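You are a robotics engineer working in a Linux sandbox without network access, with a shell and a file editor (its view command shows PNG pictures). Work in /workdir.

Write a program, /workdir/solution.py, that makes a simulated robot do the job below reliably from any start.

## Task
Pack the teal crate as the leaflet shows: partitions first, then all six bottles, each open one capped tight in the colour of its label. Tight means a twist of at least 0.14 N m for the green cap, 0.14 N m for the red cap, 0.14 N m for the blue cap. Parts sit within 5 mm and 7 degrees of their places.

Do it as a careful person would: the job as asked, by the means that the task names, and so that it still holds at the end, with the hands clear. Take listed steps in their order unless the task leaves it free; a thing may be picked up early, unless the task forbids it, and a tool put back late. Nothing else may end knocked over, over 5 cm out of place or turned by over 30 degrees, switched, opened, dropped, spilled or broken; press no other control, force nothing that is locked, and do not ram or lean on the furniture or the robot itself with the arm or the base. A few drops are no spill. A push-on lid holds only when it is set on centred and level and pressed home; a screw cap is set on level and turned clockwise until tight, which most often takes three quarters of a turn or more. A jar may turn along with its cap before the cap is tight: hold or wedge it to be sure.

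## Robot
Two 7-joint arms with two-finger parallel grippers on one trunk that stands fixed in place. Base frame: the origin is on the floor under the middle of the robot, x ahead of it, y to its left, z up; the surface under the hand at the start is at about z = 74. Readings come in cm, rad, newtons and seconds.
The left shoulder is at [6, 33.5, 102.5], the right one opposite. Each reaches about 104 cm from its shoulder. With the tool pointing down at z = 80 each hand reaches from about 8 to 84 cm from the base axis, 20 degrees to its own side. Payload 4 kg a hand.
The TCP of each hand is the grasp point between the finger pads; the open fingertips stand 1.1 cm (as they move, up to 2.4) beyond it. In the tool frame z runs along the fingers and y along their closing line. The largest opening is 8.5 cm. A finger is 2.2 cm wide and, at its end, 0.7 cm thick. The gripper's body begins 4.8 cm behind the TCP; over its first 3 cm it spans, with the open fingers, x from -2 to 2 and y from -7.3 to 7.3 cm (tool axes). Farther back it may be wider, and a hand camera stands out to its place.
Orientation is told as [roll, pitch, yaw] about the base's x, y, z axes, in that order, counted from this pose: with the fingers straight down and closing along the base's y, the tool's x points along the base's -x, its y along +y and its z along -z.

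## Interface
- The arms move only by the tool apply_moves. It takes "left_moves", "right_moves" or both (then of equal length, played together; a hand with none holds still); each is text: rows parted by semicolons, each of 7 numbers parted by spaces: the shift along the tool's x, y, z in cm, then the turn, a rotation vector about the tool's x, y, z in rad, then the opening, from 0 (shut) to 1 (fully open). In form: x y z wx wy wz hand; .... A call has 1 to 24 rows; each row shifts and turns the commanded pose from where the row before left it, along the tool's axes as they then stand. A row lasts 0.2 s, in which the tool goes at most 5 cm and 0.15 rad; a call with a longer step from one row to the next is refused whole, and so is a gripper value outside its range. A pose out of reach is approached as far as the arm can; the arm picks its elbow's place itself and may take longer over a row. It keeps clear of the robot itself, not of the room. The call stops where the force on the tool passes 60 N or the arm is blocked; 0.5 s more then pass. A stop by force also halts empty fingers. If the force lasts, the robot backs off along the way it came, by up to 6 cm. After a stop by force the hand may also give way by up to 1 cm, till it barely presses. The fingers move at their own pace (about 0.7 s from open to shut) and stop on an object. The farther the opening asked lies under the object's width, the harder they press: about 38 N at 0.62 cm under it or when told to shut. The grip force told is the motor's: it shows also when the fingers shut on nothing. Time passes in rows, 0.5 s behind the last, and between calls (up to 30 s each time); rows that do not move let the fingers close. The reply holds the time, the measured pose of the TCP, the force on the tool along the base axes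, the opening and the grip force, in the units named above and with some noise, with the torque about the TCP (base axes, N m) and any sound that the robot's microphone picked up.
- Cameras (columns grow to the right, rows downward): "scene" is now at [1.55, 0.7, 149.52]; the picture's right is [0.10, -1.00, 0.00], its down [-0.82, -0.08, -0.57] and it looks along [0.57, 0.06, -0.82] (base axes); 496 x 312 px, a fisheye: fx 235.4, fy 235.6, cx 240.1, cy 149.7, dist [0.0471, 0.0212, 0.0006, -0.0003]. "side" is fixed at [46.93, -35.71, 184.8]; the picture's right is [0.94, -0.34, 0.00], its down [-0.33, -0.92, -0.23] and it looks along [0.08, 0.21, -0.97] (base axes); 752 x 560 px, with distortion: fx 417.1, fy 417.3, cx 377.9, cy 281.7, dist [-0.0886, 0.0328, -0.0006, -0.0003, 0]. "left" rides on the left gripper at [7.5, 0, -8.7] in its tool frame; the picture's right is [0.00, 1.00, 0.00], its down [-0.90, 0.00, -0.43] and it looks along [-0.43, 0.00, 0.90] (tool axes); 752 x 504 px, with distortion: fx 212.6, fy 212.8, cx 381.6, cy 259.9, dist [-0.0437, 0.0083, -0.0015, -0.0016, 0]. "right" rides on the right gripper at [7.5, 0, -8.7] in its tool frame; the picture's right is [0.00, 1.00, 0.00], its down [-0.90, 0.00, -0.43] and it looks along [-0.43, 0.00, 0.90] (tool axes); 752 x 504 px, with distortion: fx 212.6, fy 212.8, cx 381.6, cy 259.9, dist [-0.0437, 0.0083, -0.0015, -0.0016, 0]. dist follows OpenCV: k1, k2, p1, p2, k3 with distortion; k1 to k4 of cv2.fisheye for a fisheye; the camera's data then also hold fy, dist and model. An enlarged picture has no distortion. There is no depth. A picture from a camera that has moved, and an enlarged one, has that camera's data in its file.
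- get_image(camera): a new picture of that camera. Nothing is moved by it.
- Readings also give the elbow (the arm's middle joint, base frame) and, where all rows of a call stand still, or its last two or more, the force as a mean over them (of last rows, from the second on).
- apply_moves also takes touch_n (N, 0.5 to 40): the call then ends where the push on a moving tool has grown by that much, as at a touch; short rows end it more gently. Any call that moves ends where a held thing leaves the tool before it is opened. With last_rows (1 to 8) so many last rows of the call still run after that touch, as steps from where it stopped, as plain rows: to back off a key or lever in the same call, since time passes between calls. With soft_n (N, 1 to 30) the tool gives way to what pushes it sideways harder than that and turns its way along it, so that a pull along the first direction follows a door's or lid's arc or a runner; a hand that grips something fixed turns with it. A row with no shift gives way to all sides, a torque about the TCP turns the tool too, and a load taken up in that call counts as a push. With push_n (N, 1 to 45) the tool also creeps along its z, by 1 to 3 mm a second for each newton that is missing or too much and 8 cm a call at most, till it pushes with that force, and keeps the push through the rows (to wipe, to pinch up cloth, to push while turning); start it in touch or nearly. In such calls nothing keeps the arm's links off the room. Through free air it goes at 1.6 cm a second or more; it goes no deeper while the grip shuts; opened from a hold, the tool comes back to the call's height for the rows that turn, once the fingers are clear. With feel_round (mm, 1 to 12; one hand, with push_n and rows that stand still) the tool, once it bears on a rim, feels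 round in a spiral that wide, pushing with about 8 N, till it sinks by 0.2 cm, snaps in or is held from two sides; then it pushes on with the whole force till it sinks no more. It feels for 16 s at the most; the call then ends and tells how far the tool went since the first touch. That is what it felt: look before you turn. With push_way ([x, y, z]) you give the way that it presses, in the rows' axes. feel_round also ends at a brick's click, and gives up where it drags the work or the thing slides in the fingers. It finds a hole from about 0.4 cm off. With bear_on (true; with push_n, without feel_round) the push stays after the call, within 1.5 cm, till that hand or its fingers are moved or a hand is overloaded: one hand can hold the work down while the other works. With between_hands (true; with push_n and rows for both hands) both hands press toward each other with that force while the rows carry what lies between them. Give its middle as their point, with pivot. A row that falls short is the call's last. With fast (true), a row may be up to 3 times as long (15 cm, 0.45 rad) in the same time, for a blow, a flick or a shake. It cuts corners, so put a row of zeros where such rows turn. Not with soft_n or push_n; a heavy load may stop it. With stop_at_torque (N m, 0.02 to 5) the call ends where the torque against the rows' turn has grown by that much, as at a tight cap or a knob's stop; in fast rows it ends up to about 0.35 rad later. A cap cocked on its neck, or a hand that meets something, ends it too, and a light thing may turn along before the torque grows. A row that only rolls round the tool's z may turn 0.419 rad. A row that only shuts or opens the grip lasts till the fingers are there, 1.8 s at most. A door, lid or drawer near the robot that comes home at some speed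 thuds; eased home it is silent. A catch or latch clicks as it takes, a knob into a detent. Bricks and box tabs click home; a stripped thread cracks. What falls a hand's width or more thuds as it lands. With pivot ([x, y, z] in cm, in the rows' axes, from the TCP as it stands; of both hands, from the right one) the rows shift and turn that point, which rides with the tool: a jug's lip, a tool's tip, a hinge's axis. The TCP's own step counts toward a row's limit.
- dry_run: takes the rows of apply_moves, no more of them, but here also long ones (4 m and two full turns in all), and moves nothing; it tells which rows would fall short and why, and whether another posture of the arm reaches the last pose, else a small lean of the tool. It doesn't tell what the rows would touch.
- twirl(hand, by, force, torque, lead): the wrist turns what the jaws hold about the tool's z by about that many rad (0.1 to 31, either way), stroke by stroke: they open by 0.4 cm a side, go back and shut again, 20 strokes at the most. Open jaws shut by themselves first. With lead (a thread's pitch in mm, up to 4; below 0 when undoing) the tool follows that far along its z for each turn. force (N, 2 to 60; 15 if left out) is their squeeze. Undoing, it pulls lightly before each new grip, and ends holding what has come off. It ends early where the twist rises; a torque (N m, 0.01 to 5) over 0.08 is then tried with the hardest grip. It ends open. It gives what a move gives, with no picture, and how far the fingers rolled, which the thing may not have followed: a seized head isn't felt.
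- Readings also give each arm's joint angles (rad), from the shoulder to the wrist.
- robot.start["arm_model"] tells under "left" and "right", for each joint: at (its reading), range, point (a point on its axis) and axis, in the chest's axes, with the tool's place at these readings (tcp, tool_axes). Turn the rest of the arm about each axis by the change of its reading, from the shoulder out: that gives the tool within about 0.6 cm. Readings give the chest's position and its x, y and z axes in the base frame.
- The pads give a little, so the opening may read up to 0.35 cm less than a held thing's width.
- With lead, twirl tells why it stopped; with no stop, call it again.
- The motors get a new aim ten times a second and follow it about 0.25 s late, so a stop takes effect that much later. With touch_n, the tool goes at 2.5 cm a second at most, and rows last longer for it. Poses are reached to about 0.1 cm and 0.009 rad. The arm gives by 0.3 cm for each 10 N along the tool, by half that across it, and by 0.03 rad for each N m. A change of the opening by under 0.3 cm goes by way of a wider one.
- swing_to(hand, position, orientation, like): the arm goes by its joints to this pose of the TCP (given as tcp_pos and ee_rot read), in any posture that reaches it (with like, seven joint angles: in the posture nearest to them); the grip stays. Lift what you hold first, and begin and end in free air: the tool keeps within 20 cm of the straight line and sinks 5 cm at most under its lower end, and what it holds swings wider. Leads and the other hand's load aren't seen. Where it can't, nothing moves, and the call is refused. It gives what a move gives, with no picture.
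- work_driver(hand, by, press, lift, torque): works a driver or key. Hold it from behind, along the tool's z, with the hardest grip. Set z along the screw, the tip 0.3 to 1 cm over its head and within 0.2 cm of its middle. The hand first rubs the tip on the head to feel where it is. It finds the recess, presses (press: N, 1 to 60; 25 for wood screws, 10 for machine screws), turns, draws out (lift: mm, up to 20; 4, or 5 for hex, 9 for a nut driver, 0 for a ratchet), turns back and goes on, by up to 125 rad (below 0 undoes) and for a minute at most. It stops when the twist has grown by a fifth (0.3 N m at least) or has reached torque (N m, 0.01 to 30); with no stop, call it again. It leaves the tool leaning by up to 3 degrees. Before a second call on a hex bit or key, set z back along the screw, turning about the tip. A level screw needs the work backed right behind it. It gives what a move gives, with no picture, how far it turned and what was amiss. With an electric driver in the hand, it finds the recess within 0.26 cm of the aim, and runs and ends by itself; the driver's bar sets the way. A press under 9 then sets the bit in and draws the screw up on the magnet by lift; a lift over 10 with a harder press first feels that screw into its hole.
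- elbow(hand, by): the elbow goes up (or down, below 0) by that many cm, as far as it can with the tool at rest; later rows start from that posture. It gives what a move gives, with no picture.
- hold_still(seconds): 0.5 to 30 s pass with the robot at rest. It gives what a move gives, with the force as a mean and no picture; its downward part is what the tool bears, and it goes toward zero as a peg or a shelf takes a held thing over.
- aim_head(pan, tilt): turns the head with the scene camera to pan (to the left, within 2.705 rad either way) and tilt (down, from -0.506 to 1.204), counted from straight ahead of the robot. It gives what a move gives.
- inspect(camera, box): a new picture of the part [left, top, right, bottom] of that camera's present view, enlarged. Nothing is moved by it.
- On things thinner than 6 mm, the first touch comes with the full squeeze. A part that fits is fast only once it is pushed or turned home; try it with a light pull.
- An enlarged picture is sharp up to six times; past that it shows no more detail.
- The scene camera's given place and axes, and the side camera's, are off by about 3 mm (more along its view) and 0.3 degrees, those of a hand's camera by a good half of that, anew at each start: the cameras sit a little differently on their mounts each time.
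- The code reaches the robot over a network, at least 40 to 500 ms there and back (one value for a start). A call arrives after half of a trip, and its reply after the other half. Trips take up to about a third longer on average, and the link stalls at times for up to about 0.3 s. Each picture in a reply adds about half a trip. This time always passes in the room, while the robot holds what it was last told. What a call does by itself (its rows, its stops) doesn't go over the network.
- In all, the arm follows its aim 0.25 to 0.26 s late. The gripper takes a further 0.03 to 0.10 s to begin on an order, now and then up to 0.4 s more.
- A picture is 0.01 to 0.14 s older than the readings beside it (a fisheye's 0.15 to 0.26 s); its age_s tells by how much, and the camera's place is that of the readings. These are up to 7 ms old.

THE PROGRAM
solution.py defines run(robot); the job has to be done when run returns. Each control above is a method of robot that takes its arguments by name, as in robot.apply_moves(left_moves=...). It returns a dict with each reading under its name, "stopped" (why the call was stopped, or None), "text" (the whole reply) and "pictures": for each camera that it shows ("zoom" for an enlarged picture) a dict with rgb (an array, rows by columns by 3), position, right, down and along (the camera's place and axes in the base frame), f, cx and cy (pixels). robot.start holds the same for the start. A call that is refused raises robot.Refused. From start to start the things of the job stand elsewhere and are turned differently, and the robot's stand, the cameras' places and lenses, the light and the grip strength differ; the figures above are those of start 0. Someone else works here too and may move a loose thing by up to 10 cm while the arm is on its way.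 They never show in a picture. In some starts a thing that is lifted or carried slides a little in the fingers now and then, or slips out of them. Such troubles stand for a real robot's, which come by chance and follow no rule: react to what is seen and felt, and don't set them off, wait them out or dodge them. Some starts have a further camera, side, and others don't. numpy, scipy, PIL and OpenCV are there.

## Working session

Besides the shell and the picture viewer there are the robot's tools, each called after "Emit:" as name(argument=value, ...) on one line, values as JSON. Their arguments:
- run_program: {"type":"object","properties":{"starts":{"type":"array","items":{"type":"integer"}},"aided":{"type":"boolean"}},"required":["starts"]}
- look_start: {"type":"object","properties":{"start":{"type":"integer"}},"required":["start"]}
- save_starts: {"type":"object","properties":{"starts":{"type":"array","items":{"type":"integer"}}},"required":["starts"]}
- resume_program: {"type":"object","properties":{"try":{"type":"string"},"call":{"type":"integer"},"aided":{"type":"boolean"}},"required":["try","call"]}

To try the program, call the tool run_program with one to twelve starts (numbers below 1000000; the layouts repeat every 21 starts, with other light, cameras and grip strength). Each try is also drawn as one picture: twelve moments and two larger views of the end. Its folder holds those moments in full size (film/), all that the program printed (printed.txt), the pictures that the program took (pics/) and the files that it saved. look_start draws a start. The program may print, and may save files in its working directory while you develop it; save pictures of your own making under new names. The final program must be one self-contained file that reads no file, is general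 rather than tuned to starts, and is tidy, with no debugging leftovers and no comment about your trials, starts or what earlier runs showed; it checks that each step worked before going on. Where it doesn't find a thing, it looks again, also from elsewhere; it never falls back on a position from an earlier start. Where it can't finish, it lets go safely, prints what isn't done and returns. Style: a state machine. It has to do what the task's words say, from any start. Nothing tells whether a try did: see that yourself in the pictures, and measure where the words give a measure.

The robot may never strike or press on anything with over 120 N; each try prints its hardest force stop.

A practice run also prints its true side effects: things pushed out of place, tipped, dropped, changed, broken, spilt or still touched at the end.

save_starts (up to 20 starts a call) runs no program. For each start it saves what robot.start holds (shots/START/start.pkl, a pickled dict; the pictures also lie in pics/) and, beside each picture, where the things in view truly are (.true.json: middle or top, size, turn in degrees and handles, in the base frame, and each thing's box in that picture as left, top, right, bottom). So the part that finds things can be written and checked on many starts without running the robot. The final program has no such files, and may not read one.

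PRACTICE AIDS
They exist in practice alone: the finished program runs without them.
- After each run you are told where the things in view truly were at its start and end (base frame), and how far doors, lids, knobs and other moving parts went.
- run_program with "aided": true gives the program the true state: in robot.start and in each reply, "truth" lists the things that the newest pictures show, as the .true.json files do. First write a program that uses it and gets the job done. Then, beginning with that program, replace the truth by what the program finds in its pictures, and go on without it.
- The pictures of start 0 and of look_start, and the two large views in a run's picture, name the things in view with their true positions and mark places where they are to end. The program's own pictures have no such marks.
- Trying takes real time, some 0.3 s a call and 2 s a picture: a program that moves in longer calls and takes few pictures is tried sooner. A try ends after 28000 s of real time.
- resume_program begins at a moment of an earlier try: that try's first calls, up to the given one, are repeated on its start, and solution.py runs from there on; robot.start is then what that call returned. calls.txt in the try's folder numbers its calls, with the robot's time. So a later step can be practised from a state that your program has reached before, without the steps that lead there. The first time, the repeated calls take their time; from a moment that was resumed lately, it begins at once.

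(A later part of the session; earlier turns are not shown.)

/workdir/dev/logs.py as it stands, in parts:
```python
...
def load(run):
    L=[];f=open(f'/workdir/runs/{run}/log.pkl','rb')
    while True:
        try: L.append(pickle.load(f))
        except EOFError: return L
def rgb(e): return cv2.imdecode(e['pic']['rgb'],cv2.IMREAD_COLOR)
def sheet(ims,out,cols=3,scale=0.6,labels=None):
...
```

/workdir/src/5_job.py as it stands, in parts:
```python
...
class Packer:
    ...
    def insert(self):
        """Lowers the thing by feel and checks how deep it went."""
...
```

```bash
cd /workdir && cat src/5_job.py; cat dev/aided_eyes.py dev/logs.py
```

```text
# --------------------------------------------------------------------------------------------------- job

TRIES = 5                       # for each part
SNUG = 0.25                     # N m: the twist at which a cap counts as tight, with a margin over the 0.14 asked for


def shifted(route, arm, before, after):
    """The route moved along with a thing whose frame has changed."""
    result = pose_of(after @ np.linalg.inv(before) @ frame(route))
    result[..., 5] = route[..., 5] + wrapped(result[..., 5] - route[..., 5])
    return result


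def distance(before, after):
    """How far a thing has moved, with a turn counted at 8 cm from its middle."""
    return norm(after[:3, 3] - before[:3, 3]) + 8 * norm(after[:3, 0] - before[:3, 0])


class Packer:
    """The state machine: each state is a method that does one step, checks it and returns the next state."""

    def __init__(self, robot):
        self.robot = robot
        readings = dict(robot.start)
        self.arms = [Arm(robot, name, readings) for name in ("left", "right")]
        self.crate, self.holder = Thing("crate", "crate", "teal"), Thing("partition holder", "holder", "wood")
        self.parts = parts_list()
        self.things = [self.crate, self.holder] + self.parts
        self.eyes = Eyes(robot, self.arms, self.things)
        self.thing = self.arm = self.hold = self.route = self.plan = None

    def run(self):
        state = self.survey
        while state:
            try:
                state = state()
            except (Trouble, self.robot.Refused) as trouble:
                print(f"{self.thing.name if self.thing else 'Start'}: {trouble}")
                state = self.recover

    # Helpers

    def obstacles(self, *but):
        return np.vstack([thing.skin() for thing in self.things if thing.frame is not None and thing not in but])

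    def other(self, arm):
        return self.arms[arm is self.arms[0]]

    def park(self, arm):
        if norm(arm.aim - arm.rest) > 0.1:
            arm.swing(arm.rest, arm.rest_joints)

    def seat(self):
        """Where the present thing belongs."""
        if self.thing.kind == "cap":
            return at(*self.thing.bottle.position) @ at(z=CAP_HOME)
        return self.crate.frame @ self.thing.seat

    def held_frame(self):
        return frame(self.arm.pose) @ np.linalg.inv(self.hold)

    def holding(self):
        return abs(self.arm.width - self.thing.width) < (0.2 if self.thing.kind == "plate" else 0.35)

    def look_at_crate(self, arm):
        """Finds the crate anew, and with it all that is packed."""
        before = self.crate.frame
        if not self.eyes.locate(arm, self.crate):
            raise Trouble("the crate is not where it was")
        self.shift_packed(before)

    def shift_packed(self, before):
        for part in self.parts:
            if part.packed:
                part.frame = self.crate.frame @ np.linalg.inv(before) @ part.frame

    # States

    def survey(self):
        """Finds all things from above the table."""
        pictures = []
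        for arm in self.arms:
            for x, y in ((56, 12), (50, 40)):
                pose = arm.unwound([x, y * arm.side, TABLE + 38, 0, 0, -0.3 * arm.side])
                arm.swing(pose, arm.rehearse(pose[None, None])[0][0, 0])
                pictures.append(self.eyes.overview(arm, grid((36, 92), y * arm.side + np.array([-32, 32]), [TABLE + 5])))
            self.park(arm)
        self.eyes.search(pictures)
        return self.calibrate

    def calibrate(self):
        """Learns how each hand's camera sits on its mount, from views of the crate from several sides."""
        for arm in self.arms:
            pictures = []
            yaws = arm.unwound(np.array([[*self.crate.position, 0, 0, 0]]))[0]
            out = self.crate.position - arm.shoulder
            heading = np.arctan2(out[1], out[0])
            for turn, height, reach in ((0.6, 21, -1), (2.2, 25, -2), (4.1, 21, 3), (5.6, 28, 2)):
                pose = np.append(self.crate.position + (0, 0, height), (0, 0, heading + turn))
                pose[:2] += reach * np.array([np.cos(pose[5]), np.sin(pose[5])]) - 3 * out[:2] / norm(out[:2])
                pose = arm.eased(pose)
                if pictures:
                    arm.go(pose, pace=4)
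                else:
                    arm.swing(pose, arm.rehearse(pose[None, None])[0][0, 0])
                pictures.append(self.eyes.close_up(arm, self.crate))
            self.eyes.calibrate(arm, pictures, self.crate)
            self.park(arm)
        return self.choose_side

    def choose_side(self):
        """The crate is alike both ways round: the open bottles go to the side where the hands can tighten them."""
        def cost(crate_frame):
            model = [Thing("crate", "crate", "teal", frame=crate_frame)] + parts_list()
            for part in model[1:]:
                part.frame, part.capped = crate_frame @ part.seat, True
            plans = [plan_tightening(self.arms, cap, cap.bottle.position, -crate_frame[:3, 1], np.vstack(
                [part.skin() for part in model if part.kind != "cap" and part is not cap.bottle]))
                for cap in model if cap.kind == "cap"]
            return sum(plan.cost if plan else 100 for plan in plans)

        sides = [side for side in (self.crate.frame, self.crate.frame @ at(yaw=np.pi)) if side[0, 1] > -0.5]
        self.crate.frame = min(sides, key=cost) if len(sides) > 1 else sides[0]
        return self.choose_part

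    def choose_part(self):
        """Takes the parts in the leaflet's order, and then the caps that are still to be tightened."""
        for part in self.parts:
            if not part.packed:
                self.thing = part
                return self.approach
        for part in self.parts:
            if part.kind == "cap" and not part.tight:
                self.thing = part
                return self.hold_bottle
        return self.inspect_work

    def approach(self):
        """Brings a hand high over the thing and looks whether it is still there."""
        thing = self.thing
        plan = plan_transfer(self.arms, thing, self.seat(), self.obstacles(thing, thing.bottle))
        if plan is None:
            raise Trouble("no hand can bring it to its place")
        self.arm, self.hold, before = plan.arm, plan.hold, thing.frame
        self.park(self.other(self.arm))
        self.arm.swing(plan.route[0], plan.joints)
        self.arm.grip(WIDE[thing.kind])
        if not self.eyes.locate(self.arm, thing):
            raise Trouble("it is not where it was")
        if distance(before, thing.frame) > 2:
            return self.approach
        self.route = shifted(plan.route, self.arm, before, thing.frame)
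        return self.grasp

    def grasp(self):
        """Looks once more from just above the thing, then goes down round it and shuts the fingers."""
        arm, thing, before = self.arm, self.thing, self.thing.frame
        arm.go(self.route[1])
        if not self.eyes.locate(arm, thing):
            raise Trouble("it is not where it was")
        if distance(before, thing.frame) > 1:
            arm.go(self.route[0])
            return self.approach
        self.route = shifted(self.route, arm, before, thing.frame)
        arm.go(self.route[1])
        if arm.move(self.route[2], pace=0.35, touch_n=4):
            raise Trouble("the fingers met something on the way down")
        arm.settle(self.route[2])
        arm.grip(0)
        if not self.holding():
            raise Trouble(f"the fingers shut to {arm.width} cm")
        return self.lift

    def lift(self):
        arm = self.arm
        self.eyes.in_hand(arm, self.thing, self.hold, "gripped")
        arm.go((self.route[2] + self.route[1]) / 2, self.route[1], self.route[0], pace=(0.5, 1.0, 2.0))
        if not self.holding():
            raise Trouble("it slipped out of the fingers")
        self.eyes.in_hand(arm, self.thing, self.hold, "lifted")
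        return self.carry

    def carry(self):
        """Brings the thing high over its place and looks whether the crate is still there."""
        arm, thing, before = self.arm, self.thing, self.crate.frame
        self.route = plan_delivery(arm, thing, self.hold, self.seat(), self.obstacles(thing, thing.bottle))
        if self.route is None:
            raise Trouble("the hand cannot bring it to its place")
        arm.go(self.route[0], pace=2.5)
        if not self.holding():
            raise Trouble("it slipped out of the fingers")
        seat = self.seat()
        self.look_at_crate(arm)
        if distance(before, self.crate.frame) > 1:
            return self.carry
        self.route = shifted(self.route, arm, seat, self.seat())
        return self.line_up

    def line_up(self):
        arm, thing = self.arm, self.thing
        if thing.kind == "cap":
            look = lifted(self.route[1], 2.0)
            look[:2] += 2.5 * np.array([np.cos(look[5]), np.sin(look[5])])
            arm.go(arm.eased(look))
            seat = self.seat()
            self.eyes.locate(arm, thing.bottle)
            self.route = shifted(self.route, arm, seat, self.seat())
        if thing.kind != "bottle":
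            arm.go(self.route[1], pace=1.5)
        hold = self.eyes.in_hand(arm, thing, self.hold, "entry")
        seat = self.seat()
        if thing.kind == "plate":
            self.look_at_crate(arm)
        goal = frame(self.route[2]) @ np.linalg.inv(self.hold)
        low = arm.near_aim(pose_of(self.seat() @ np.linalg.inv(seat) @ goal @ hold))
        self.hold = hold
        self.route = np.array([self.route[0], lifted(low, entry_height(thing) + 0.6), low])
        return self.insert

    def insert(self):
        """Lowers the thing by feel and checks how deep it went."""
        arm, thing = self.arm, self.thing
        high, entry, low = self.route
        if thing.kind == "bottle":
            arm.settle(np.array([*entry[:2], arm.aim[2], *entry[3:]]))
            if arm.move(entry, pace=1.0, touch_n=4):
                raise Trouble("it met something above the crate")
        arm.settle(entry)
        if thing.kind == "cap":
            touched = arm.move(lifted(low, -0.2), pace=0.12, touch_n=2.5)
        else:
            touched = (arm.move(lifted(entry, -1.8), pace=0.1, touch_n=2.5)
                       or arm.move(lifted(low, 0.5), lifted(low, -0.5), pace=(0.4, 0.12), touch_n=3))
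        short = arm.pose[2] - low[2]
        print("short", round(short, 2), touched)
        if not touched or short > (0.7 if thing.kind == "cap" else 1.0):
            raise Trouble(f"it stopped {short:.1f} cm above its seat")
        return self.screw if thing.kind == "cap" else self.release

    def screw(self):
        """Turns the cap down its thread, stroke by stroke, until the bottle turns along."""
        arm, cap = self.arm, self.thing
        axis, start = self.held_frame()[:3, 3], arm.pose
        obstacles = self.obstacles(cap, cap.bottle)
        reach = []
        for way in (1, -1):
            arc = about_axis(start, axis, way * YAWS[1:] / 1.0)
            routes = np.array([np.vstack([arc[:count], np.tile(arc[count - 1], (len(arc) - count, 1))])
                               for count in range(1, len(arc) + 1)])
            cost = rate_descents(arm, routes, cap.width + SLACK, obstacles, arm.joints)[1]
            reach.append(way * YAWS[1] * np.cumprod(cost < 5).sum())
        first, last = reach
        print("arc", reach)
        turned, angle, sunk = 0.0, 0.0, 0.0
        while True:
            down = -frame(start)[2, :3] * arm.TO_TOOL
            end = max(last, angle - (2.3 * TURN - turned))
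            arc = np.linspace(angle, end, int((angle - end) / 0.13) + 2)[1:]
            stopped = arm.move(*about_axis(arm.aim, axis, arc - angle), spin=0.14, push_n=8, push_way=down.tolist())
            sunk = start[2] - arm.pose[2]
            turned += angle - end
            print("turned", round(turned / TURN, 2), "sunk", round(sunk, 2), stopped, arm.reading("ft_force", "torque"),
                  (arm.pose - about_axis(start, axis, end)).round(2))
            if turned > 2.29 * TURN:
                break
            arm.grip(cap.width + SLACK)
            arm.aim = arm.pose
            arc = np.linspace(end, first, int((first - end) / 0.13) + 2)
            arm.go(*about_axis(lifted(start, -min(sunk, 0.3)), axis, arc), spin=0.14)
            arm.grip(0)
            angle = first
        return self.release

    def release(self):
        """Lets go, goes up and looks whether the thing is in its place."""
        arm, thing = self.arm, self.thing
        thing.frame = self.held_frame()
        if thing.kind != "plate":
            thing.frame = at(*thing.position)
        arm.grip(thing.width + SLACK)
        arm.aim = arm.pose
        arm.go(lifted(arm.aim, 3), arm.eased(lifted(arm.aim, max(CLEAR + 6 - arm.aim[2], 5))), pace=(0.8, 2.5))
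        thing.packed = True
        if thing.bottle:
            thing.bottle.capped = True
        arm.grip(FULL_OPENING)
        self.eyes.check(arm, thing)
        return self.choose_part

    def hold_bottle(self):
        """One hand takes the bottle by its shoulder, so that it cannot turn along with its cap."""
        cap = self.thing
        before = cap.bottle.frame
        plan = self.plan = plan_tightening(self.arms, cap, cap.bottle.position, -self.crate.frame[:3, 1],
                                           self.obstacles(cap, cap.bottle))
        if plan is None:
            raise Trouble("the hands cannot both reach it")
        arm = self.arm = plan.holder
        self.park(plan.turner)
        arm.swing(plan.holder_route[0], plan.holder_joints)
        arm.grip(SHOULDER_WIDTH + 1.0)
        self.eyes.locate(arm, cap.bottle)
        plan.holder_route = shifted(plan.holder_route, arm, before, cap.bottle.frame)
        plan.turner_route = shifted(plan.turner_route, arm, before, cap.bottle.frame)
        arm.go(plan.holder_route[1], pace=1.5, spin=0.08)
        arm.settle(plan.holder_route[1])
        if arm.move(plan.holder_route[2], pace=0.3, touch_n=4):
            raise Trouble("the holding hand met something")
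        arm.settle(plan.holder_route[2])
        arm.grip(0)
        print("holder width", arm.width, arm.reading("ft_force", "torque"))
        return self.tighten

    def tighten(self):
        """The other hand turns the cap in small steps until the twist tells that it is tight."""
        cap, plan = self.thing, self.plan
        arm, before = plan.turner, cap.bottle.frame
        arm.swing(plan.turner_route[0], plan.turner_joints)
        arm.grip(cap.width + 1.0)
        self.eyes.locate(arm, cap.bottle)
        high, near, low = shifted(plan.turner_route, arm, before, cap.bottle.frame)
        axis = cap.bottle.position
        arm.settle(near)
        if arm.move(low, pace=0.3, touch_n=4):
            raise Trouble("the turning hand met something")
        for stroke in range(3):
            arm.settle(low)
            arm.wait()
            bias = arm.reading("torque")[2]
            arm.grip(cap.width - 0.38)
            steps = about_axis(low, axis, -np.arange(0.1, plan.stroke, 0.1))
            high_count = 0
            for step in steps:
                arm.move(step)
                arm.wait()
                twist = arm.reading("torque")[2] - bias
                print("  twist", round(twist, 2), arm.reading("ft_force", "grip_width", "gripper_force"),
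                      plan.holder.reading("torque")[2])
                high_count = high_count + 1 if twist > SNUG else 0
                if high_count == 2:
                    cap.tight = True
                    break
            arm.grip(cap.width + SLACK)
            if cap.tight:
                break
            arm.go(low)
        arm.go(lifted(arm.aim, 3), arm.eased(lifted(arm.aim, 10)), pace=(0.8, 2.5))
        self.park(arm)
        plan.holder.grip(SHOULDER_WIDTH + 1.0)
        plan.holder.go(plan.holder_route[1], plan.holder_route[0], pace=(0.8, 1.5), spin=0.08)
        if not cap.tight:
            raise Trouble("it does not get tight")
        return self.choose_part

    def recover(self):
        arm, thing = self.arm, self.thing
        print("RECOVER", arm.pose, arm.width, arm.readings["time_s"])
        self.eyes.shoot(arm, self.eyes.around(thing, 8), "trouble", thing)
        print("   ", self.eyes.match(thing))
        thing.failures.append(1)
        if len(thing.failures) > 2 or self.holding() or thing.packed:
            return None
        arm.aim = arm.pose
        arm.grip(thing.width + 1.5)
        arm.go(arm.eased(lifted(arm.aim, max(CLEAR + 10 - arm.aim[2], 0))))
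        self.eyes.locate(arm, thing)
        if self.eyes.match(thing)["tilt"] > 10:
            return None
        return self.choose_part

    def inspect_work(self):
        for arm in self.arms:
            self.park(arm)
        self.eyes.check(self.arms[0], self.crate)
        return None


def run(robot):
    Packer(robot).run()

import pickle, time
np.set_printoptions(precision=2, suppress=True, linewidth=160)
TRUE_NAME = {"crate": "refill crate", "first short partition": "short partition", "second short partition": "short partition"}
def true_frame(t):
    return at(*t["centre"][:2], t["centre"][2] - t["size"][2] / 2, yaw=np.radians(t["yaw"]))
class Eyes:
    def __init__(self, robot, arms, things):
        self.robot, self.arms, self.things, self.log, self.seen = robot, arms, things, [], []
        self.wide = {a.name: robot.start["pictures"][a.name] for a in arms}
        self.mount = {a.name: np.linalg.inv(frame(a.pose)) @ self.camera(self.wide[a.name]) for a in arms}
        self.note(robot.start["truth"])
    def note(self, truth):
        names = {t["name"] for t in truth}
        keep = [t for t in self.seen if t["name"] not in names or (t["name"] == "short partition" and sum(u["name"] == "short partition" for u in truth) < 2 and all(norm(np.subtract(t["centre"], u["centre"])) > 3 for u in truth if u["name"] == t["name"]))]
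        self.seen = keep + list(truth)
    def camera(self, p):
        F = np.eye(4); F[:3] = np.column_stack([p["right"], p["down"], p["along"], p["position"]]); return F
    def shoot(self, arm, points, tag, thing=None, hold=None):
        w = self.wide[arm.name]
        local = carried(np.linalg.inv(frame(arm.pose) @ self.mount[arm.name]), points)
        xy = local[:, :2] / np.maximum(local[:, 2:], 2); r2 = np.minimum((xy ** 2).sum(1, keepdims=True), 4)
        uv = xy * (1 + w["dist"][0] * r2 + w["dist"][1] * r2 ** 2) * w["f"] + (w["cx"], w["cy"])
        lo, hi = np.clip(uv.min(0), 0, (700, 450)), np.clip(uv.max(0), 50, (751, 503))
        r = self.robot.inspect(camera=arm.name, box=[int(v) for v in (*lo, *hi)])
        p = dict(r["pictures"]["zoom"]); truth = r.get("truth")
        if not truth: truth = self.robot.get_image(camera=arm.name)["truth"]; print("no truth in zoom")
        self.note(truth)
        p["rgb"] = cv2.imencode(".png", p["rgb"])[1]
        self.log.append(dict(pic=p, arm=arm.name, hand=arm.pose, width=arm.width, tag=tag, name=thing and thing.name, hold=hold, truth=truth, seen=list(self.seen),
                             belief={t.name: (t.frame, t.packed, t.capped) for t in self.things}, time=arm.readings["time_s"]))
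        pickle.dump(self.log[-1], open("log.pkl", "ab"))
        return truth
    def around(self, thing, margin, base=None):
        half = {"crate": (9.5, 5.7), "holder": (8.5, 5.5), "plate": (thing.length / 2, 0.2)}.get(thing.kind, (2.3, 2.3))
        return carried(thing.frame if base is None else base, grid((-half[0] - margin, half[0] + margin), (-half[1] - margin, half[1] + margin), (0, thing.height)))
    def overview(self, arm, points): return self.shoot(arm, points, "survey")
    def close_up(self, arm, thing): return self.shoot(arm, self.around(thing, 1.5), "calib", thing)
    def calibrate(self, arm, pictures, crate): pass
    def match(self, thing, near=None):
        c = [t for t in self.seen if t["name"] == TRUE_NAME.get(thing.name, thing.name)]
        near = thing.position if near is None else near
        return min(c, key=lambda t: norm(np.subtract(t["centre"], near)))
    def set(self, thing, t):
        F = true_frame(t)
        if thing.kind in ("bottle", "cap"): F = at(*F[:3, 3])
        elif thing.frame is not None and F[:3, 0] @ thing.frame[:3, 0] < 0: F = F @ at(yaw=np.pi)
        if thing.frame is not None and distance(thing.frame, F) > 0.3: print("MOVED", thing.name, pose_of(thing.frame), pose_of(F), t["tilt"])
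        thing.frame = F
    def search(self, pictures):
        shorts = sorted([t for t in self.seen if t["name"] == "short partition"], key=lambda t: t["centre"][0])
        for thing in self.things:
            self.set(thing, shorts.pop(0) if "short" in thing.name else self.match(thing, np.zeros(3)))
    def locate(self, arm, thing):
        self.shoot(arm, self.around(thing, 2.0 if thing.kind == "crate" or thing.packed else 4.0), "locate", thing)
        self.set(thing, self.match(thing)); return True
    def in_hand(self, arm, thing, hold, tag):
        base = frame(arm.pose) @ np.linalg.inv(hold)
        self.shoot(arm, self.around(thing, 1.0, base), tag, thing, hold)
        if tag == "entry" and thing.kind == "plate":
            self.shoot(self.arms[arm is self.arms[0]], self.around(thing, 2.0, base), "other", thing, hold)
        centre = carried(base, np.array([[0, 0, thing.height / 2 - 0.15 * (thing.kind == "bottle" and not thing.capped)]]))[0]
        t = self.match(thing, centre); d = np.array(t["centre"]) - centre
        print("  in hand", tag, thing.name, d @ base[:3, :3], "tilt", t["tilt"], "expected", round(np.degrees(np.arccos(min(base[2, 2], 1))), 1), "w", arm.width, "t", arm.readings["time_s"])
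        if tag == "entry" and norm(d) > 0.12: return at(*(-d @ base[:3, :3])) @ hold
        return hold
    def check(self, arm, thing):
        self.shoot(arm, self.around(self.things[0], 1.0), "check", thing)
        t = self.match(thing); c = carried(np.linalg.inv(true_frame(self.match(self.things[0]))), np.array([t["centre"]]))[0]
        print("PLACED", thing.name, arm.name, c, "tilt", t["tilt"], "t", arm.readings["time_s"], "real", round(time.time() - T0))
T0 = time.time()
import pickle,cv2,numpy as np
def load(run):
    L=[];f=open(f'/workdir/runs/{run}/log.pkl','rb')
    while True:
        try: L.append(pickle.load(f))
        except EOFError: return L
def rgb(e): return cv2.imdecode(e['pic']['rgb'],cv2.IMREAD_COLOR)
def sheet(ims,out,cols=3,scale=0.6,labels=None):
    ims=[cv2.resize(i,None,fx=scale,fy=scale,interpolation=cv2.INTER_AREA) for i in ims]
    h=max(i.shape[0] for i in ims);w=max(i.shape[1] for i in ims)
    o=np.zeros((h*((len(ims)+cols-1)//cols),w*cols,3),np.uint8)
    for k,i in enumerate(ims):
        y,x=h*(k//cols),w*(k%cols);o[y:y+i.shape[0],x:x+i.shape[1]]=i
        if labels: cv2.putText(o,labels[k],(x+3,y+14),0,0.45,(255,0,255),1)
    cv2.imwrite(out,o[...,::-1])
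```

```bash
cd /workdir && cat dev/base0.py dev/colstat.py truth.py dev/t_plan.py; python -c "
import sys; sys.path.insert(0,'dev')
import logs
for r in ['014_start0','015_start0','015_start1','015_start2']:
    L=logs.load(r); print(r,len(L))
L=logs.load('015_start1')
for i,e in enumerate(L): print(i,e['tag'],e['arm'],e['name'],logs.rgb(e).shape,round(e['pic']['f']),e['hand'].round(2))
print({k:v for k,v in L[0]['pic'].items() if k!='rgb'})
print(L[0]['truth'][0])
"
```

```text
import numpy as np, pickle, time, os
import cv2
from scipy.spatial.transform import Rotation as Rot
R0=np.diag([-1.,1.,-1.])
def rv(v): return Rot.from_rotvec(v).as_matrix()
def Rz(a): return rv([0,0,a])
def pose(p,R):
    T=np.eye(4);T[:3,:3]=R;T[:3,3]=p;return T
class Bot:
    def __init__(s,robot):
        s.r=robot;s.last=robot.start;s.cmd={h:s.meas(h) for h in('left','right')};s.open={h:min(1,s.last[h+'_grip_width']/8.5) for h in('left','right')};s.log=[]
    def meas(s,h):
        return pose(s.last[h+'_tcp_pos'],Rot.from_euler('xyz',s.last[h+'_ee_rot']).as_matrix()@R0)
    def take(s,r,tag=''):
        if 'left_tcp_pos' in r: s.last=r
        return r
    def rows(s,h,T,step=3.0,turn=0.14,op=None):
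        A=s.cmd[h];op=s.open[h] if op is None else op
        w=Rot.from_matrix(T[:3,:3]@A[:3,:3].T).as_rotvec();d=T[:3,3]-A[:3,3]
        n=max(1,int(np.ceil(max(np.linalg.norm(d)/step,np.linalg.norm(w)/turn))))
        out=[];P=A
        for i in range(1,n+1):
            Q=pose(A[:3,3]+d*i/n,rv(w*i/n)@A[:3,:3]);D=np.linalg.inv(P)@Q
            out.append([*D[:3,3],*Rot.from_matrix(D[:3,:3]).as_rotvec(),op]);P=Q
        return out
    def send(s,h,rows,**k):
        t=time.time()
        r=s.take(s.r.apply_moves(**{h+'_moves':';'.join(' '.join('%.5f'%v for v in x) for x in rows)},**k))
        s.open[h]=rows[-1][6]
        return r
    def go(s,h,T,step=3.0,turn=0.14,op=None,still=0,**k):
        rows=s.rows(h,T,step,turn,op)
        rows+=[[0]*6+[rows[-1][6]]]*still
        for i in range(0,len(rows),24):
            r=s.send(h,rows[i:i+24],**k)
            if r['stopped']:
                s.cmd[h]=s.meas(h);print('STOP',r['stopped']);return r
        s.cmd[h]=T.copy()
        return r
    def err(s,h):
        M=s.meas(h);C=s.cmd[h]
        return np.round(M[:3,3]-C[:3,3],2),np.round(Rot.from_matrix(M[:3,:3]@C[:3,:3].T).as_rotvec(),3)
    def grip(s,h,op): return s.send(h,[[0]*6+[op]])
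def project(c,P):
    P=np.atleast_2d(np.asarray(P,float))-c['position']
    z=P@c['along'];x=P@c['right']/z;y=P@c['down']/z
    if 'dist' in c and c.get('model')=='radial':
        k1,k2,p1,p2,k3=c['dist'];r2=x*x+y*y;g=1+k1*r2+k2*r2*r2+k3*r2**3
        x,y=x*g+2*p1*x*y+p2*(r2+2*x*x),y*g+p1*(r2+2*y*y)+2*p2*x*y
    elif 'dist' in c:
        r=np.hypot(x,y)+1e-12;t=np.arctan(r);k=c['dist'];td=t*(1+k[0]*t**2+k[1]*t**4+k[2]*t**6+k[3]*t**8);x=x*td/r;y=y*td/r
    return np.stack([c['cx']+c['f']*x,c['cy']+c.get('fy',c['f'])*y],1)
def down(yaw): return Rz(yaw)@R0
def box(c,s,yaw=0): return np.array([np.asarray(c)+Rz(yaw)@[x*s[0]/2,y*s[1]/2,z*s[2]/2] for x in(-1,1) for y in(-1,1) for z in(-1,1)])
CAMR=np.array([[0,-0.9026,-0.4305],[1,0,0],[0,-0.4305,0.9026]])
def camof(b,h):
    T=b.meas(h);R=T[:3,:3]@CAMR;c=dict(f=212.6,fy=212.8,cx=381.6,cy=259.9,dist=[-0.0437,0.0083,-0.0015,-0.0016,0],model='radial');c.update(position=T[:3,3]+T[:3,:3]@[7.5,0,-8.7],right=R[:,0],down=R[:,1],along=R[:,2]);return c
OUT=[]
def zoom(b,h,P,pad=3,tag=''):
    uv=project(camof(b,h),P);lo=uv.min(0)-pad;hi=uv.max(0)+pad
    bx=[int(max(lo[0],0)),int(max(lo[1],0)),int(min(hi[0],751)),int(min(hi[1],503))]
    z=b.r.inspect(camera=h,box=bx)
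    OUT.append(dict(h=h,T=b.meas(h),pic=z['pictures']['zoom'],box=bx,tag=tag,w=b.last[h+'_grip_width']))
    pickle.dump(OUT,open('out.pkl','wb'))
    return z['pictures']['zoom']
def lean(yaw,t): return Rz(yaw)@rv([0,-t,0])@R0
def hold(b,s=0.5): return b.take(b.r.hold_still(seconds=s))
def swing(b,h,p,yaw,t=0):
    R=rv([0,-t,0])@down(yaw)
    r=b.take(b.r.swing_to(hand=h,position=list(map(float,p)),orientation=list(map(float,Rot.from_matrix(R@R0).as_euler('xyz')))));b.cmd[h]=pose(p,R);return r
def st(b,h,tag=''):
    l=b.last
    print(tag,'t',l['time_s'],l[h+'_tcp_pos'],l[h+'_ee_rot'],'F',l.get(h+'_mean force',l[h+'_ft_force']),'M',l[h+'_torque'],'w',l[h+'_grip_width'],l[h+'_gripper_force'],'q7',l[h+'_joint angles'][6],l['stopped'],[x for x in l['text'].split('\n') if not x.startswith(('left_','right_','chest','head','time_s')) and 'allow' not in x])
def tru(b,name,r=None):
    return [t for t in (r or b.r.start)['truth'] if t['name'].startswith(name)]
def shift(b,h,d,**k):
    T=b.cmd[h].copy();T[:3,3]+=d;return b.go(h,T,**k)
import sys;sys.path.insert(0,'dev');sys.path.insert(0,'.')
from logs import *
from base0 import project
from truth import truth
import glob,collections
exec(open('src/1_model.py').read())
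np.set_printoptions(precision=2,suppress=True,linewidth=170)
B={n+' bottle':(c,l,cap) for n,c,l,_,cap in BOTTLES}
def px(p,im,P):
    P=np.atleast_2d(P);uv=project(p,P);ok=(uv>2).all(1)&(uv[:,0]<im.shape[1]-3)&(uv[:,1]<im.shape[0]-3)&((P-p['position'])@p['along']>3)
    uv=np.round(uv[ok]).astype(int);return im[uv[:,1],uv[:,0]].astype(float)
def table(p,im):
    c=px(p,im,grid(np.arange(42,86,1.),np.arange(-52,46,1.),[74]))
    if len(c)<30: return None
    m=c.mean(1);g=c[(np.ptp(c,axis=1)<0.25*m)&(m>70)]
    if len(g)<20: return None
    return np.median(g[g.mean(1)>np.percentile(g.mean(1),40)],0)
def samples(p,im,T):
    out=[]
    for t in T:
        c=np.array(t['centre']);d=p['position']-c;a=np.arctan2(d[1],d[0])+np.linspace(-.7,.7,9);u=np.c_[np.cos(a),np.sin(a),0*a];f=c-[0,0,t['size'][2]/2]
        if t['tilt']>3: continue
        n=t['name'];steep=np.degrees(np.arctan2(d[2],norm(d[:2])))
        if n in B and steep<78:
            ring_=lambda r,zs:np.vstack([f+r*u+[0,0,z] for z in zs])
            out+=[('L '+B[n][1],px(p,im,ring_(2.3,(7.2,6.6)))),('C '+B[n][0],px(p,im,ring_(2.0,(8.8,9.4))))]
            if f[2]<74.2: out+=[('D '+B[n][0],px(p,im,ring_(2.15,(2,3))))]
        if n in B and B[n][2]: out+=[('T '+B[n][1],px(p,im,f+ring(0.8,14.3))),('S '+B[n][1],px(p,im,f+1.6*u+[0,0,13.5]))]
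        if n.endswith('cap'): out+=[('T '+n.split()[0],px(p,im,f+ring(0.8,1.6)))]+([('S '+n.split()[0],px(p,im,f+1.6*u+[0,0,.8]))] if steep<70 else [])
        F=at(*f,yaw=np.radians(t['yaw']))
        if 'crate' in n: out+=[('T teal',px(p,im,carried(F,grid((-8.9,8.9),(-2,0,2),[6])))),('S teal',px(p,im,carried(F,grid((-6,-1,1,6),(-5.25,5.25),[3.5]))))]
        if 'holder' in n: out+=[('T wood',px(p,im,carried(F,grid((-7.5,-4,4,7.5),(-4.8,-1.9,1.9,4.8),[2]))))]
        if 'partition' in n and 'holder' not in n:
            out+=[('S tan',px(p,im,carried(F,grid((-4,-1.5,1.5,4),[0],[4.8]))))] if abs(d@F[:3,1])>0.3*norm(d) else []
            if p['f']/norm(d)>20: out+=[('T tan',px(p,im,carried(F,grid((-4,-1.5,1.5,4),[0],[6]))))]
    return out
def feat(c):
    r,g,b=c.T;m=c.max(1);x=r-(g+b)/2;y=(g-b)*.866
    return np.c_[np.degrees(np.arctan2(y,x)),np.hypot(x,y)/(m+0.1),m]
S=collections.defaultdict(list)
def add(p,im,T,g):
    for k,c in samples(p,im,T):
        if len(c)>3:
            f=feat(c/g);S[k].append(f[np.argsort(f[:,1])[int(len(f)*(0.3 if k[2:] in('white','black') else .65))]])
if __name__=='__main__':
  for r in sys.argv[1:]:
    L=load(r);G=collections.defaultdict(list)
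    for e in L:
        im=rgb(e);g=table(e['pic'],im)
        if g is not None: G[e['arm']].append(np.r_[g[[0,2]]/g[1],g[1]]);add(e['pic'],im,e['truth'],g)
    for k,v in G.items(): print(r,k,np.percentile(v,[5,50,95],axis=0).T.ravel())
  tb=[]
  for s in sorted(int(x.split('/')[1]) for x in glob.glob('shots/*')):
    st=pickle.load(open(f'shots/{s}/start.pkl','rb'));T=truth(s)
    for c in('left','right','scene'):
        p=st['pictures'][c];g=table(p,p['rgb']);tb.append(np.r_[g[[0,2]]/g[1],g[1]]);add(p,p['rgb'],T,g)
  print('table',np.percentile(tb,[0,10,50,90,100],axis=0).T)
  for k in sorted(S,key=lambda k:k[2:]+k[0]):
    v=np.array(S[k]);print(k.ljust(11),len(v),'hue',np.percentile(v[:,0],[15,50,85]).round(),'sat',np.percentile(v[:,1],[15,50,85]),'val',np.percentile(v[:,2],[15,50,85]))
import json,glob,pickle
def truth(s):
    T={}
    for f in glob.glob(f'shots/{s}/pics/*.true.json'):
        for t in json.load(open(f))['things']:
            T[(t['name'],tuple(t['centre']))]=t
    return list(T.values())
if __name__=='__main__':
  for s in range(11):
    T=truth(s)
    st=pickle.load(open(f'shots/{s}/start.pkl','rb'))
    print(s,st['left_tcp_pos'],st['right_tcp_pos'],st['left_ee_rot'],st['chest position'],st['head pan, tilt'], 'z',T[0]['foot_top_z'][0])
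    print('   ','; '.join(f"{t['name'].split()[0]} {t['centre'][0]:.0f},{t['centre'][1]:.0f}"+(f" y{t['yaw']:.0f}" if 'part' in t['name'] or 'crate' in t['name'] else '') for t in sorted(T,key=lambda t:t['name'])))
exec(''.join(open(f'src/{f}.py').read() for f in('1_model','2_arm','4_plan')))
import pickle,time,sys
sys.path.insert(0,'.')
from truth import truth
np.set_printoptions(precision=2,suppress=True,linewidth=150)
def world(s):
    T=truth(s);parts=parts_list();crate=Thing('crate','crate','teal');holder=Thing('holder','holder','wood')
    def fr(t): return at(*t['centre'][:2],t['foot_top_z'][0],yaw=np.radians(t['yaw']))
    g=lambda n:[t for t in T if t['name']==n]
    crate.frame=fr(g('refill crate')[0]);holder.frame=fr(g('partition holder')[0])
    sh=sorted(g('short partition'),key=lambda t:t['centre'][0])
    for p in parts: p.frame=fr(sh.pop(0) if 'short' in p.name else g(p.name)[0])
    return crate,holder,parts
def side_cost(arms,F,parts,crate):
    import copy
    c=copy.copy(crate);c.frame=F;ps=[copy.copy(p) for p in parts]
    for p in ps: p.frame=F@p.seat;p.capped=p.kind=='bottle'
    out=[]
    for k in range(3):
        obs=np.vstack([c.skin()]+[p.skin() for p in ps[:9] if p is not ps[6+k]])
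        out.append(plan_tightening(arms,ps[9+k],ps[6+k].position,-F[:3,1],obs))
    return out
if __name__=='__main__':
  for s in map(int,sys.argv[1:]):
    st=pickle.load(open(f'shots/{s}/start.pkl','rb'));arms=[Arm(None,h,dict(st)) for h in('left','right')]
    crate,holder,parts=world(s);print('START',s,pose_of(crate.frame))
    best=None;t=time.time()
    for F in (crate.frame,crate.frame@at(yaw=np.pi)):
        o=side_cost(arms,F,parts,crate);c=sum(p.cost if p else 99 for p in o)
        print('  side n',-F[:2,1],[p and (round(float(p.cost),1),p.holder.name[0],round(float(p.holder_route[2,4]),2),'turner lean',round(float(p.turner_route[2,4]),2),round(float(p.stroke),2)) for p in o])
        if best is None or c<best[0]: best=(c,F)
    crate.frame=best[1];print('  t',round(time.time()-t,1));L=[]
    for p in parts:
        t=time.time();obs=np.vstack([x.skin() for x in [crate,holder]+parts if x is not p and x is not p.bottle])
        pl=plan_transfer(arms,p,crate.frame@p.seat,obs)
        L.append(p.name[:7]+(f" {pl.arm.name[0]} c{pl.cost:.1f} l{np.degrees(-pose_of(pl.hold)[4]):.0f}"+(f" r{np.degrees(pl.route[2,3]):.0f}" if p.kind=='plate' else '') if pl else ' NONE'))
        p.frame=crate.frame@p.seat
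        if p.bottle:p.bottle.capped=True
    print('  ',' | '.join(L),round(time.time()-t,1))
014_start0 42
015_start0 58
015_start1 112
015_start2 112
0 survey left None (503, 752, 3) 284 [ 5.6030e+01  1.1990e+01  1.1204e+02  1.0000e-02  0.0000e+00 -3.0000e-01]
1 survey left None (503, 752, 3) 319 [ 49.95  40.02 111.98   0.     0.     5.98]
2 survey right None (503, 752, 3) 283 [ 56.05 -11.97 111.97   0.     0.     6.59]
3 survey right None (503, 752, 3) 319 [ 50.01 -39.96 112.    -0.     0.     0.31]
4 calib left crate (503, 752, 3) 586 [5.212e+01 5.070e+00 9.499e+01 0.000e+00 0.000e+00 6.000e-02]
5 calib left crate (503, 752, 3) 841 [53.28  3.16 99.05  0.    0.    1.66]
6 calib left crate (503, 752, 3) 387 [50.34  3.87 94.96  0.    0.    3.56]
7 calib left crate (503, 752, 3) 808 [ 53.74   3.3  101.9    0.    -0.     5.06]
8 calib right crate (503, 752, 3) 597 [52.98  0.86 95.04  0.   -0.    1.24]
9 calib right crate (503, 752, 3) 523 [55.22  1.26 99.03  0.   -0.    2.84]
10 calib right crate (503, 752, 3) 618 [53.31 -1.19 94.97 -0.   -0.    4.74]
11 calib right crate (503, 752, 3) 623 [ 55.31   1.72 101.97   0.    -0.     6.25]
12 locate left long partition (503, 752, 3) 538 [68.98 29.01 96.45 -0.    0.    1.78]
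13 locate left long partition (503, 752, 3) 326 [69.   29.03 85.06 -0.   -0.    1.78]
14 gripped left long partition (503, 752, 3) 360 [69.04 29.04 80.88 -0.    0.    1.78]
15 lifted left long partition (503, 752, 3) 360 [69.02 29.07 96.48 -0.    0.    1.78]
16 locate left crate (503, 752, 3) 544 [55.67  3.63 96.37 -0.    0.    3.28]
17 entry left long partition (503, 752, 3) 360 [55.63  3.58 87.66 -0.    0.    3.29]
18 other right long partition (503, 752, 3) 1654 [ 40.   -44.02 109.99  -0.     0.     1.  ]
19 locate left crate (503, 752, 3) 381 [55.63  3.58 87.66 -0.    0.    3.29]
20 check left long partition (503, 752, 3) 596 [55.67  3.52 96.19 -0.    0.    3.28]
21 locate left first short partition (503, 752, 3) 766 [61.76 26.67 96.48  0.    0.    1.78]
22 locate left first short partition (503, 752, 3) 503 [61.92 26.63 84.95  0.    0.    1.78]
23 gripped left first short partition (503, 752, 3) 556 [61.72 26.62 80.82  0.    0.    1.78]
24 lifted left first short partition (503, 752, 3) 556 [61.83 26.62 96.41  0.    0.    1.78]
25 locate left crate (503, 752, 3) 752 [58.68  1.31 96.47  0.    0.    1.72]
26 entry left first short partition (503, 752, 3) 556 [58.58  1.31 87.59  0.    0.    1.72]
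27 other right first short partition (503, 752, 3) 1882 [ 40.   -44.02 109.99  -0.     0.     1.  ]
28 locate left crate (503, 752, 3) 488 [58.58  1.31 87.59  0.    0.    1.72]
29 check left first short partition (503, 752, 3) 834 [58.6   1.4  96.34  0.    0.    1.71]
30 locate left second short partition (503, 752, 3) 760 [66.21 23.55 96.39 -0.    0.    1.78]
31 locate left second short partition (503, 752, 3) 504 [66.02 23.51 85.02 -0.    0.    1.78]
32 gripped left second short partition (503, 752, 3) 556 [66.29 23.56 80.8  -0.    0.    1.78]
33 lifted left second short partition (503, 752, 3) 556 [66.32 23.5  96.51  0.    0.    1.78]
34 locate left crate (503, 752, 3) 753 [53.19  0.57 96.44 -0.   -0.    1.71]
35 entry left second short partition (503, 752, 3) 556 [53.47  0.35 87.5  -0.   -0.    1.71]
36 other right second short partition (503, 752, 3) 1851 [ 40.   -44.02 109.99  -0.     0.     1.  ]
37 locate left crate (503, 752, 3) 489 [53.47  0.35 87.5  -0.   -0.    1.71]
38 check left second short partition (503, 752, 3) 826 [53.36  0.67 96.17  0.    0.    1.71]
39 locate left ketchup bottle (503, 752, 3) 704 [ 47.54  44.76 104.78   0.    -0.17   5.24]
40 locate left ketchup bottle (503, 752, 3) 464 [47.53 44.75 92.8   0.   -0.17  5.24]
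41 gripped left ketchup bottle (503, 752, 3) 622 [47.59 44.77 88.6   0.   -0.17  5.24]
42 lifted left ketchup bottle (503, 752, 3) 622 [ 47.52  44.75 104.88   0.    -0.17   5.24]
43 locate left crate (503, 752, 3) 535 [ 61.24   2.11 104.74   0.    -0.17   5.24]
44 entry left ketchup bottle (503, 752, 3) 622 [ 61.24   2.11 104.74   0.    -0.17   5.24]
45 check left ketchup bottle (503, 752, 3) 452 [61.31  2.13 96.04  0.   -0.18  5.24]
46 locate left fish sauce bottle (503, 752, 3) 847 [ 47.9   30.71 104.64  -0.    -0.     3.4 ]
47 locate left fish sauce bottle (503, 752, 3) 530 [47.95 30.89 92.64  0.    0.    3.4 ]
48 gripped left fish sauce bottle (503, 752, 3) 673 [47.93 30.69 88.56  0.    0.    3.4 ]
49 lifted left fish sauce bottle (503, 752, 3) 673 [ 48.02  30.81 104.9    0.     0.     3.4 ]
50 locate left crate (503, 752, 3) 642 [ 55.96   1.03 104.5    0.     0.     3.4 ]
51 entry left fish sauce bottle (503, 752, 3) 673 [ 55.96   1.03 104.5    0.     0.     3.4 ]
52 check left fish sauce bottle (503, 752, 3) 554 [56.05  1.13 96.24  0.    0.    3.4 ]
53 locate left chilli sauce bottle (503, 752, 3) 848 [ 60.32  48.74 104.67   0.     0.     2.88]
54 locate left chilli sauce bottle (503, 752, 3) 533 [60.31 48.6  92.82  0.    0.    2.88]
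55 gripped left chilli sauce bottle (503, 752, 3) 673 [60.3  48.68 88.54  0.    0.    2.88]
56 lifted left chilli sauce bottle (503, 752, 3) 673 [ 60.22  48.68 104.72   0.     0.     2.88]
57 locate left crate (503, 752, 3) 526 [ 50.83   0.38 104.65  -0.     0.     2.88]
58 entry left chilli sauce bottle (503, 752, 3) 673 [ 50.83   0.38 104.65  -0.     0.     2.88]
59 check left chilli sauce bottle (503, 752, 3) 438 [50.73  0.3  96.22  0.    0.    2.88]
60 locate left vinegar bottle (503, 752, 3) 766 [ 56.75  -8.42 104.82   0.    -0.17   4.97]
61 locate left vinegar bottle (503, 752, 3) 506 [56.73 -8.26 92.81  0.   -0.17  4.97]
62 gripped left vinegar bottle (503, 752, 3) 622 [56.78 -8.43 88.57  0.   -0.18  4.98]
63 lifted left vinegar bottle (503, 752, 3) 622 [ 56.68  -8.49 104.72   0.    -0.18   4.98]
64 locate left crate (503, 752, 3) 857 [ 60.36   7.57 104.74   0.    -0.18   4.98]
65 entry left vinegar bottle (503, 752, 3) 622 [ 60.36   7.57 104.74   0.    -0.18   4.98]
66 check left vinegar bottle (503, 752, 3) 747 [60.43  7.3  96.33  0.   -0.18  4.97]
67 locate right soy sauce bottle (503, 752, 3) 774 [ 54.5  -25.65 104.84  -0.    -0.17   1.31]
68 locate right soy sauce bottle (503, 752, 3) 508 [ 54.39 -25.76  92.81   0.    -0.17   1.31]
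69 gripped right soy sauce bottle (503, 752, 3) 626 [ 54.53 -25.63  88.64  -0.    -0.18   1.31]
70 lifted right soy sauce bottle (503, 752, 3) 626 [ 54.53 -25.64 104.75  -0.    -0.17   1.31]
71 locate right crate (503, 752, 3) 576 [ 54.97   6.09 104.91  -0.    -0.18   1.31]
72 entry right soy sauce bottle (503, 752, 3) 626 [ 54.97   6.09 104.91  -0.    -0.18   1.31]
73 check right soy sauce bottle (503, 752, 3) 506 [55.19  5.99 96.22  0.   -0.18  1.3 ]
74 locate right cooking oil bottle (503, 752, 3) 739 [ 49.26 -15.22 104.76   0.     0.     2.36]
75 locate right cooking oil bottle (503, 752, 3) 455 [ 49.31 -15.23  92.72   0.    -0.     2.36]
76 gripped right cooking oil bottle (503, 752, 3) 682 [ 49.3  -15.24  88.56   0.     0.     2.36]
77 lifted right cooking oil bottle (503, 752, 3) 682 [ 49.29 -15.29 104.72   0.     0.     2.36]
78 locate right crate (503, 752, 3) 530 [ 49.78   5.64 104.82   0.     0.     2.36]
79 entry right cooking oil bottle (503, 752, 3) 682 [ 49.78   5.64 104.82   0.     0.     2.36]
80 check right cooking oil bottle (503, 752, 3) 437 [49.85  5.71 96.18  0.    0.    2.36]
81 locate right green cap (503, 752, 3) 789 [66.69 -8.01 92.89 -0.   -0.    5.76]
82 locate right green cap (503, 752, 3) 494 [66.8  -8.09 80.88 -0.   -0.    5.76]
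83 gripped right green cap (503, 752, 3) 1008 [66.65 -8.   76.65 -0.   -0.    5.76]
84 lifted right green cap (503, 752, 3) 1008 [66.54 -7.97 92.9  -0.    0.    5.76]
85 locate right crate (503, 752, 3) 339 [ 6.065e+01  6.910e+00  9.291e+01  4.000e-02 -2.000e-02  5.760e+00]
86 locate right vinegar bottle (503, 752, 3) 632 [ 6.275e+01  5.630e+00  9.359e+01  8.000e-02 -4.000e-02  5.760e+00]
87 entry right green cap (503, 752, 3) 1008 [60.63  6.91 91.75  0.    0.    5.76]
88 check right green cap (503, 752, 3) 654 [ 6.057e+01  7.170e+00  9.551e+01 -4.000e-02  7.000e-02  3.350e+00]
89 locate right red cap (503, 752, 3) 730 [ 7.419e+01 -1.221e+01  9.300e+01  5.000e-02 -1.800e-01  5.750e+00]
90 locate right red cap (503, 752, 3) 504 [ 74.26 -12.22  81.08   0.    -0.14   5.75]
91 gripped right red cap (503, 752, 3) 1070 [ 74.26 -12.22  76.81   0.    -0.14   5.77]
92 lifted right red cap (503, 752, 3) 1070 [ 7.421e+01 -1.222e+01  9.289e+01  4.000e-02 -1.800e-01  5.750e+00]
93 locate right crate (503, 752, 3) 397 [54.82  6.22 92.87  0.   -0.14  6.02]
94 locate right soy sauce bottle (503, 752, 3) 655 [57.33  5.61 93.85  0.   -0.14  6.02]
95 entry right red cap (503, 752, 3) 1070 [54.93  6.2  91.8   0.   -0.14  6.02]
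96 check right red cap (503, 752, 3) 538 [ 5.560e+01  6.430e+00  9.547e+01  1.000e-02 -8.000e-02  4.130e+00]
97 locate right blue cap (503, 752, 3) 784 [ 7.297e+01 -2.921e+01  9.284e+01  1.000e-02 -1.000e-02  5.760e+00]
98 locate right blue cap (503, 752, 3) 499 [ 72.87 -29.16  80.92  -0.    -0.     5.76]
99 gripped right blue cap (503, 752, 3) 1008 [ 73.02 -29.21  76.67   0.     0.     5.76]
100 lifted right blue cap (503, 752, 3) 1008 [ 7.306e+01 -2.926e+01  9.300e+01  1.000e-02 -1.000e-02  5.760e+00]
101 locate right crate (503, 752, 3) 505 [49.98  5.67 93.02  0.    0.    6.02]
102 locate right cooking oil bottle (503, 752, 3) 715 [52.43  4.84 93.91  0.    0.    6.02]
103 entry right blue cap (503, 752, 3) 1008 [4.985e+01 5.680e+00 9.188e+01 1.000e-02 0.000e+00 6.020e+00]
104 check right blue cap (503, 752, 3) 476 [ 4.977e+01  5.470e+00  9.561e+01 -0.000e+00 -1.000e-02  4.140e+00]
105 locate left vinegar bottle (503, 752, 3) 568 [60.93 13.28 96.89  0.   -0.86  4.65]
106 locate right vinegar bottle (503, 752, 3) 735 [60.42  6.68 92.97 -0.    0.14  4.97]
107 locate left soy sauce bottle (503, 752, 3) 552 [54.28 12.39 96.86  0.   -0.86  4.85]
108 locate right soy sauce bottle (503, 752, 3) 678 [55.36  6.09 92.83 -0.   -0.    4.98]
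109 locate left cooking oil bottle (503, 752, 3) 520 [47.81 11.65 96.91  0.   -0.86  5.05]
110 locate right cooking oil bottle (503, 752, 3) 624 [49.71  5.28 92.89 -0.    0.    2.36]
111 check left crate (503, 752, 3) 1432 [ 39.96  43.98 110.06   0.    -0.     5.28]
{'position': array([ 48.85,  14.08, 120.7 ]), 'right': array([0.2953, 0.9553, 0.0079]), 'down': array([ 0.8616, -0.2699,  0.4301]), 'along': array([ 0.413 , -0.1202, -0.9028]), 'f': 284.2, 'cx': 399.5, 'cy': 365.0, 'age_s': 0.028}
{'name': 'refill crate', 'centre': [55.7, 3.6, 77.4], 'size': [19.0, 11.4, 6.8], 'yaw': -172.0, 'tilt': 0, 'foot_top_z': [74.0, 80.8]}
```

View /workdir/start0/pics/000_scene.png

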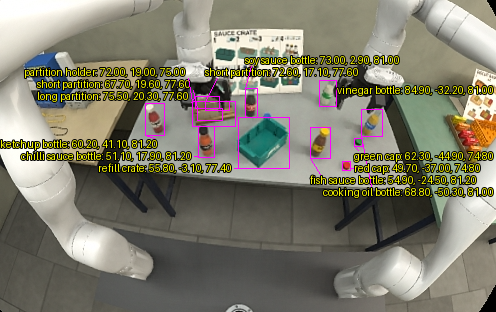

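```bash
cd /workdir && python -c "
import sys; sys.path.insert(0,'dev')
import logs
L=logs.load('015_start1')
def sh(idx,out,cols=3,scale=0.6): logs.sheet([logs.rgb(L[i]) for i in idx],out,cols,scale,[f\"{i} {L[i]['tag']} {L[i]['name']}\" for i in idx])
sh([0,1,2,3,4,6,12,13,14,16,17,19],'tmp/a.png')
sh([39,40,41,43,45,60,61,62,64,81,82,83],'tmp/b.png')
"
```

```text
(no output)
```

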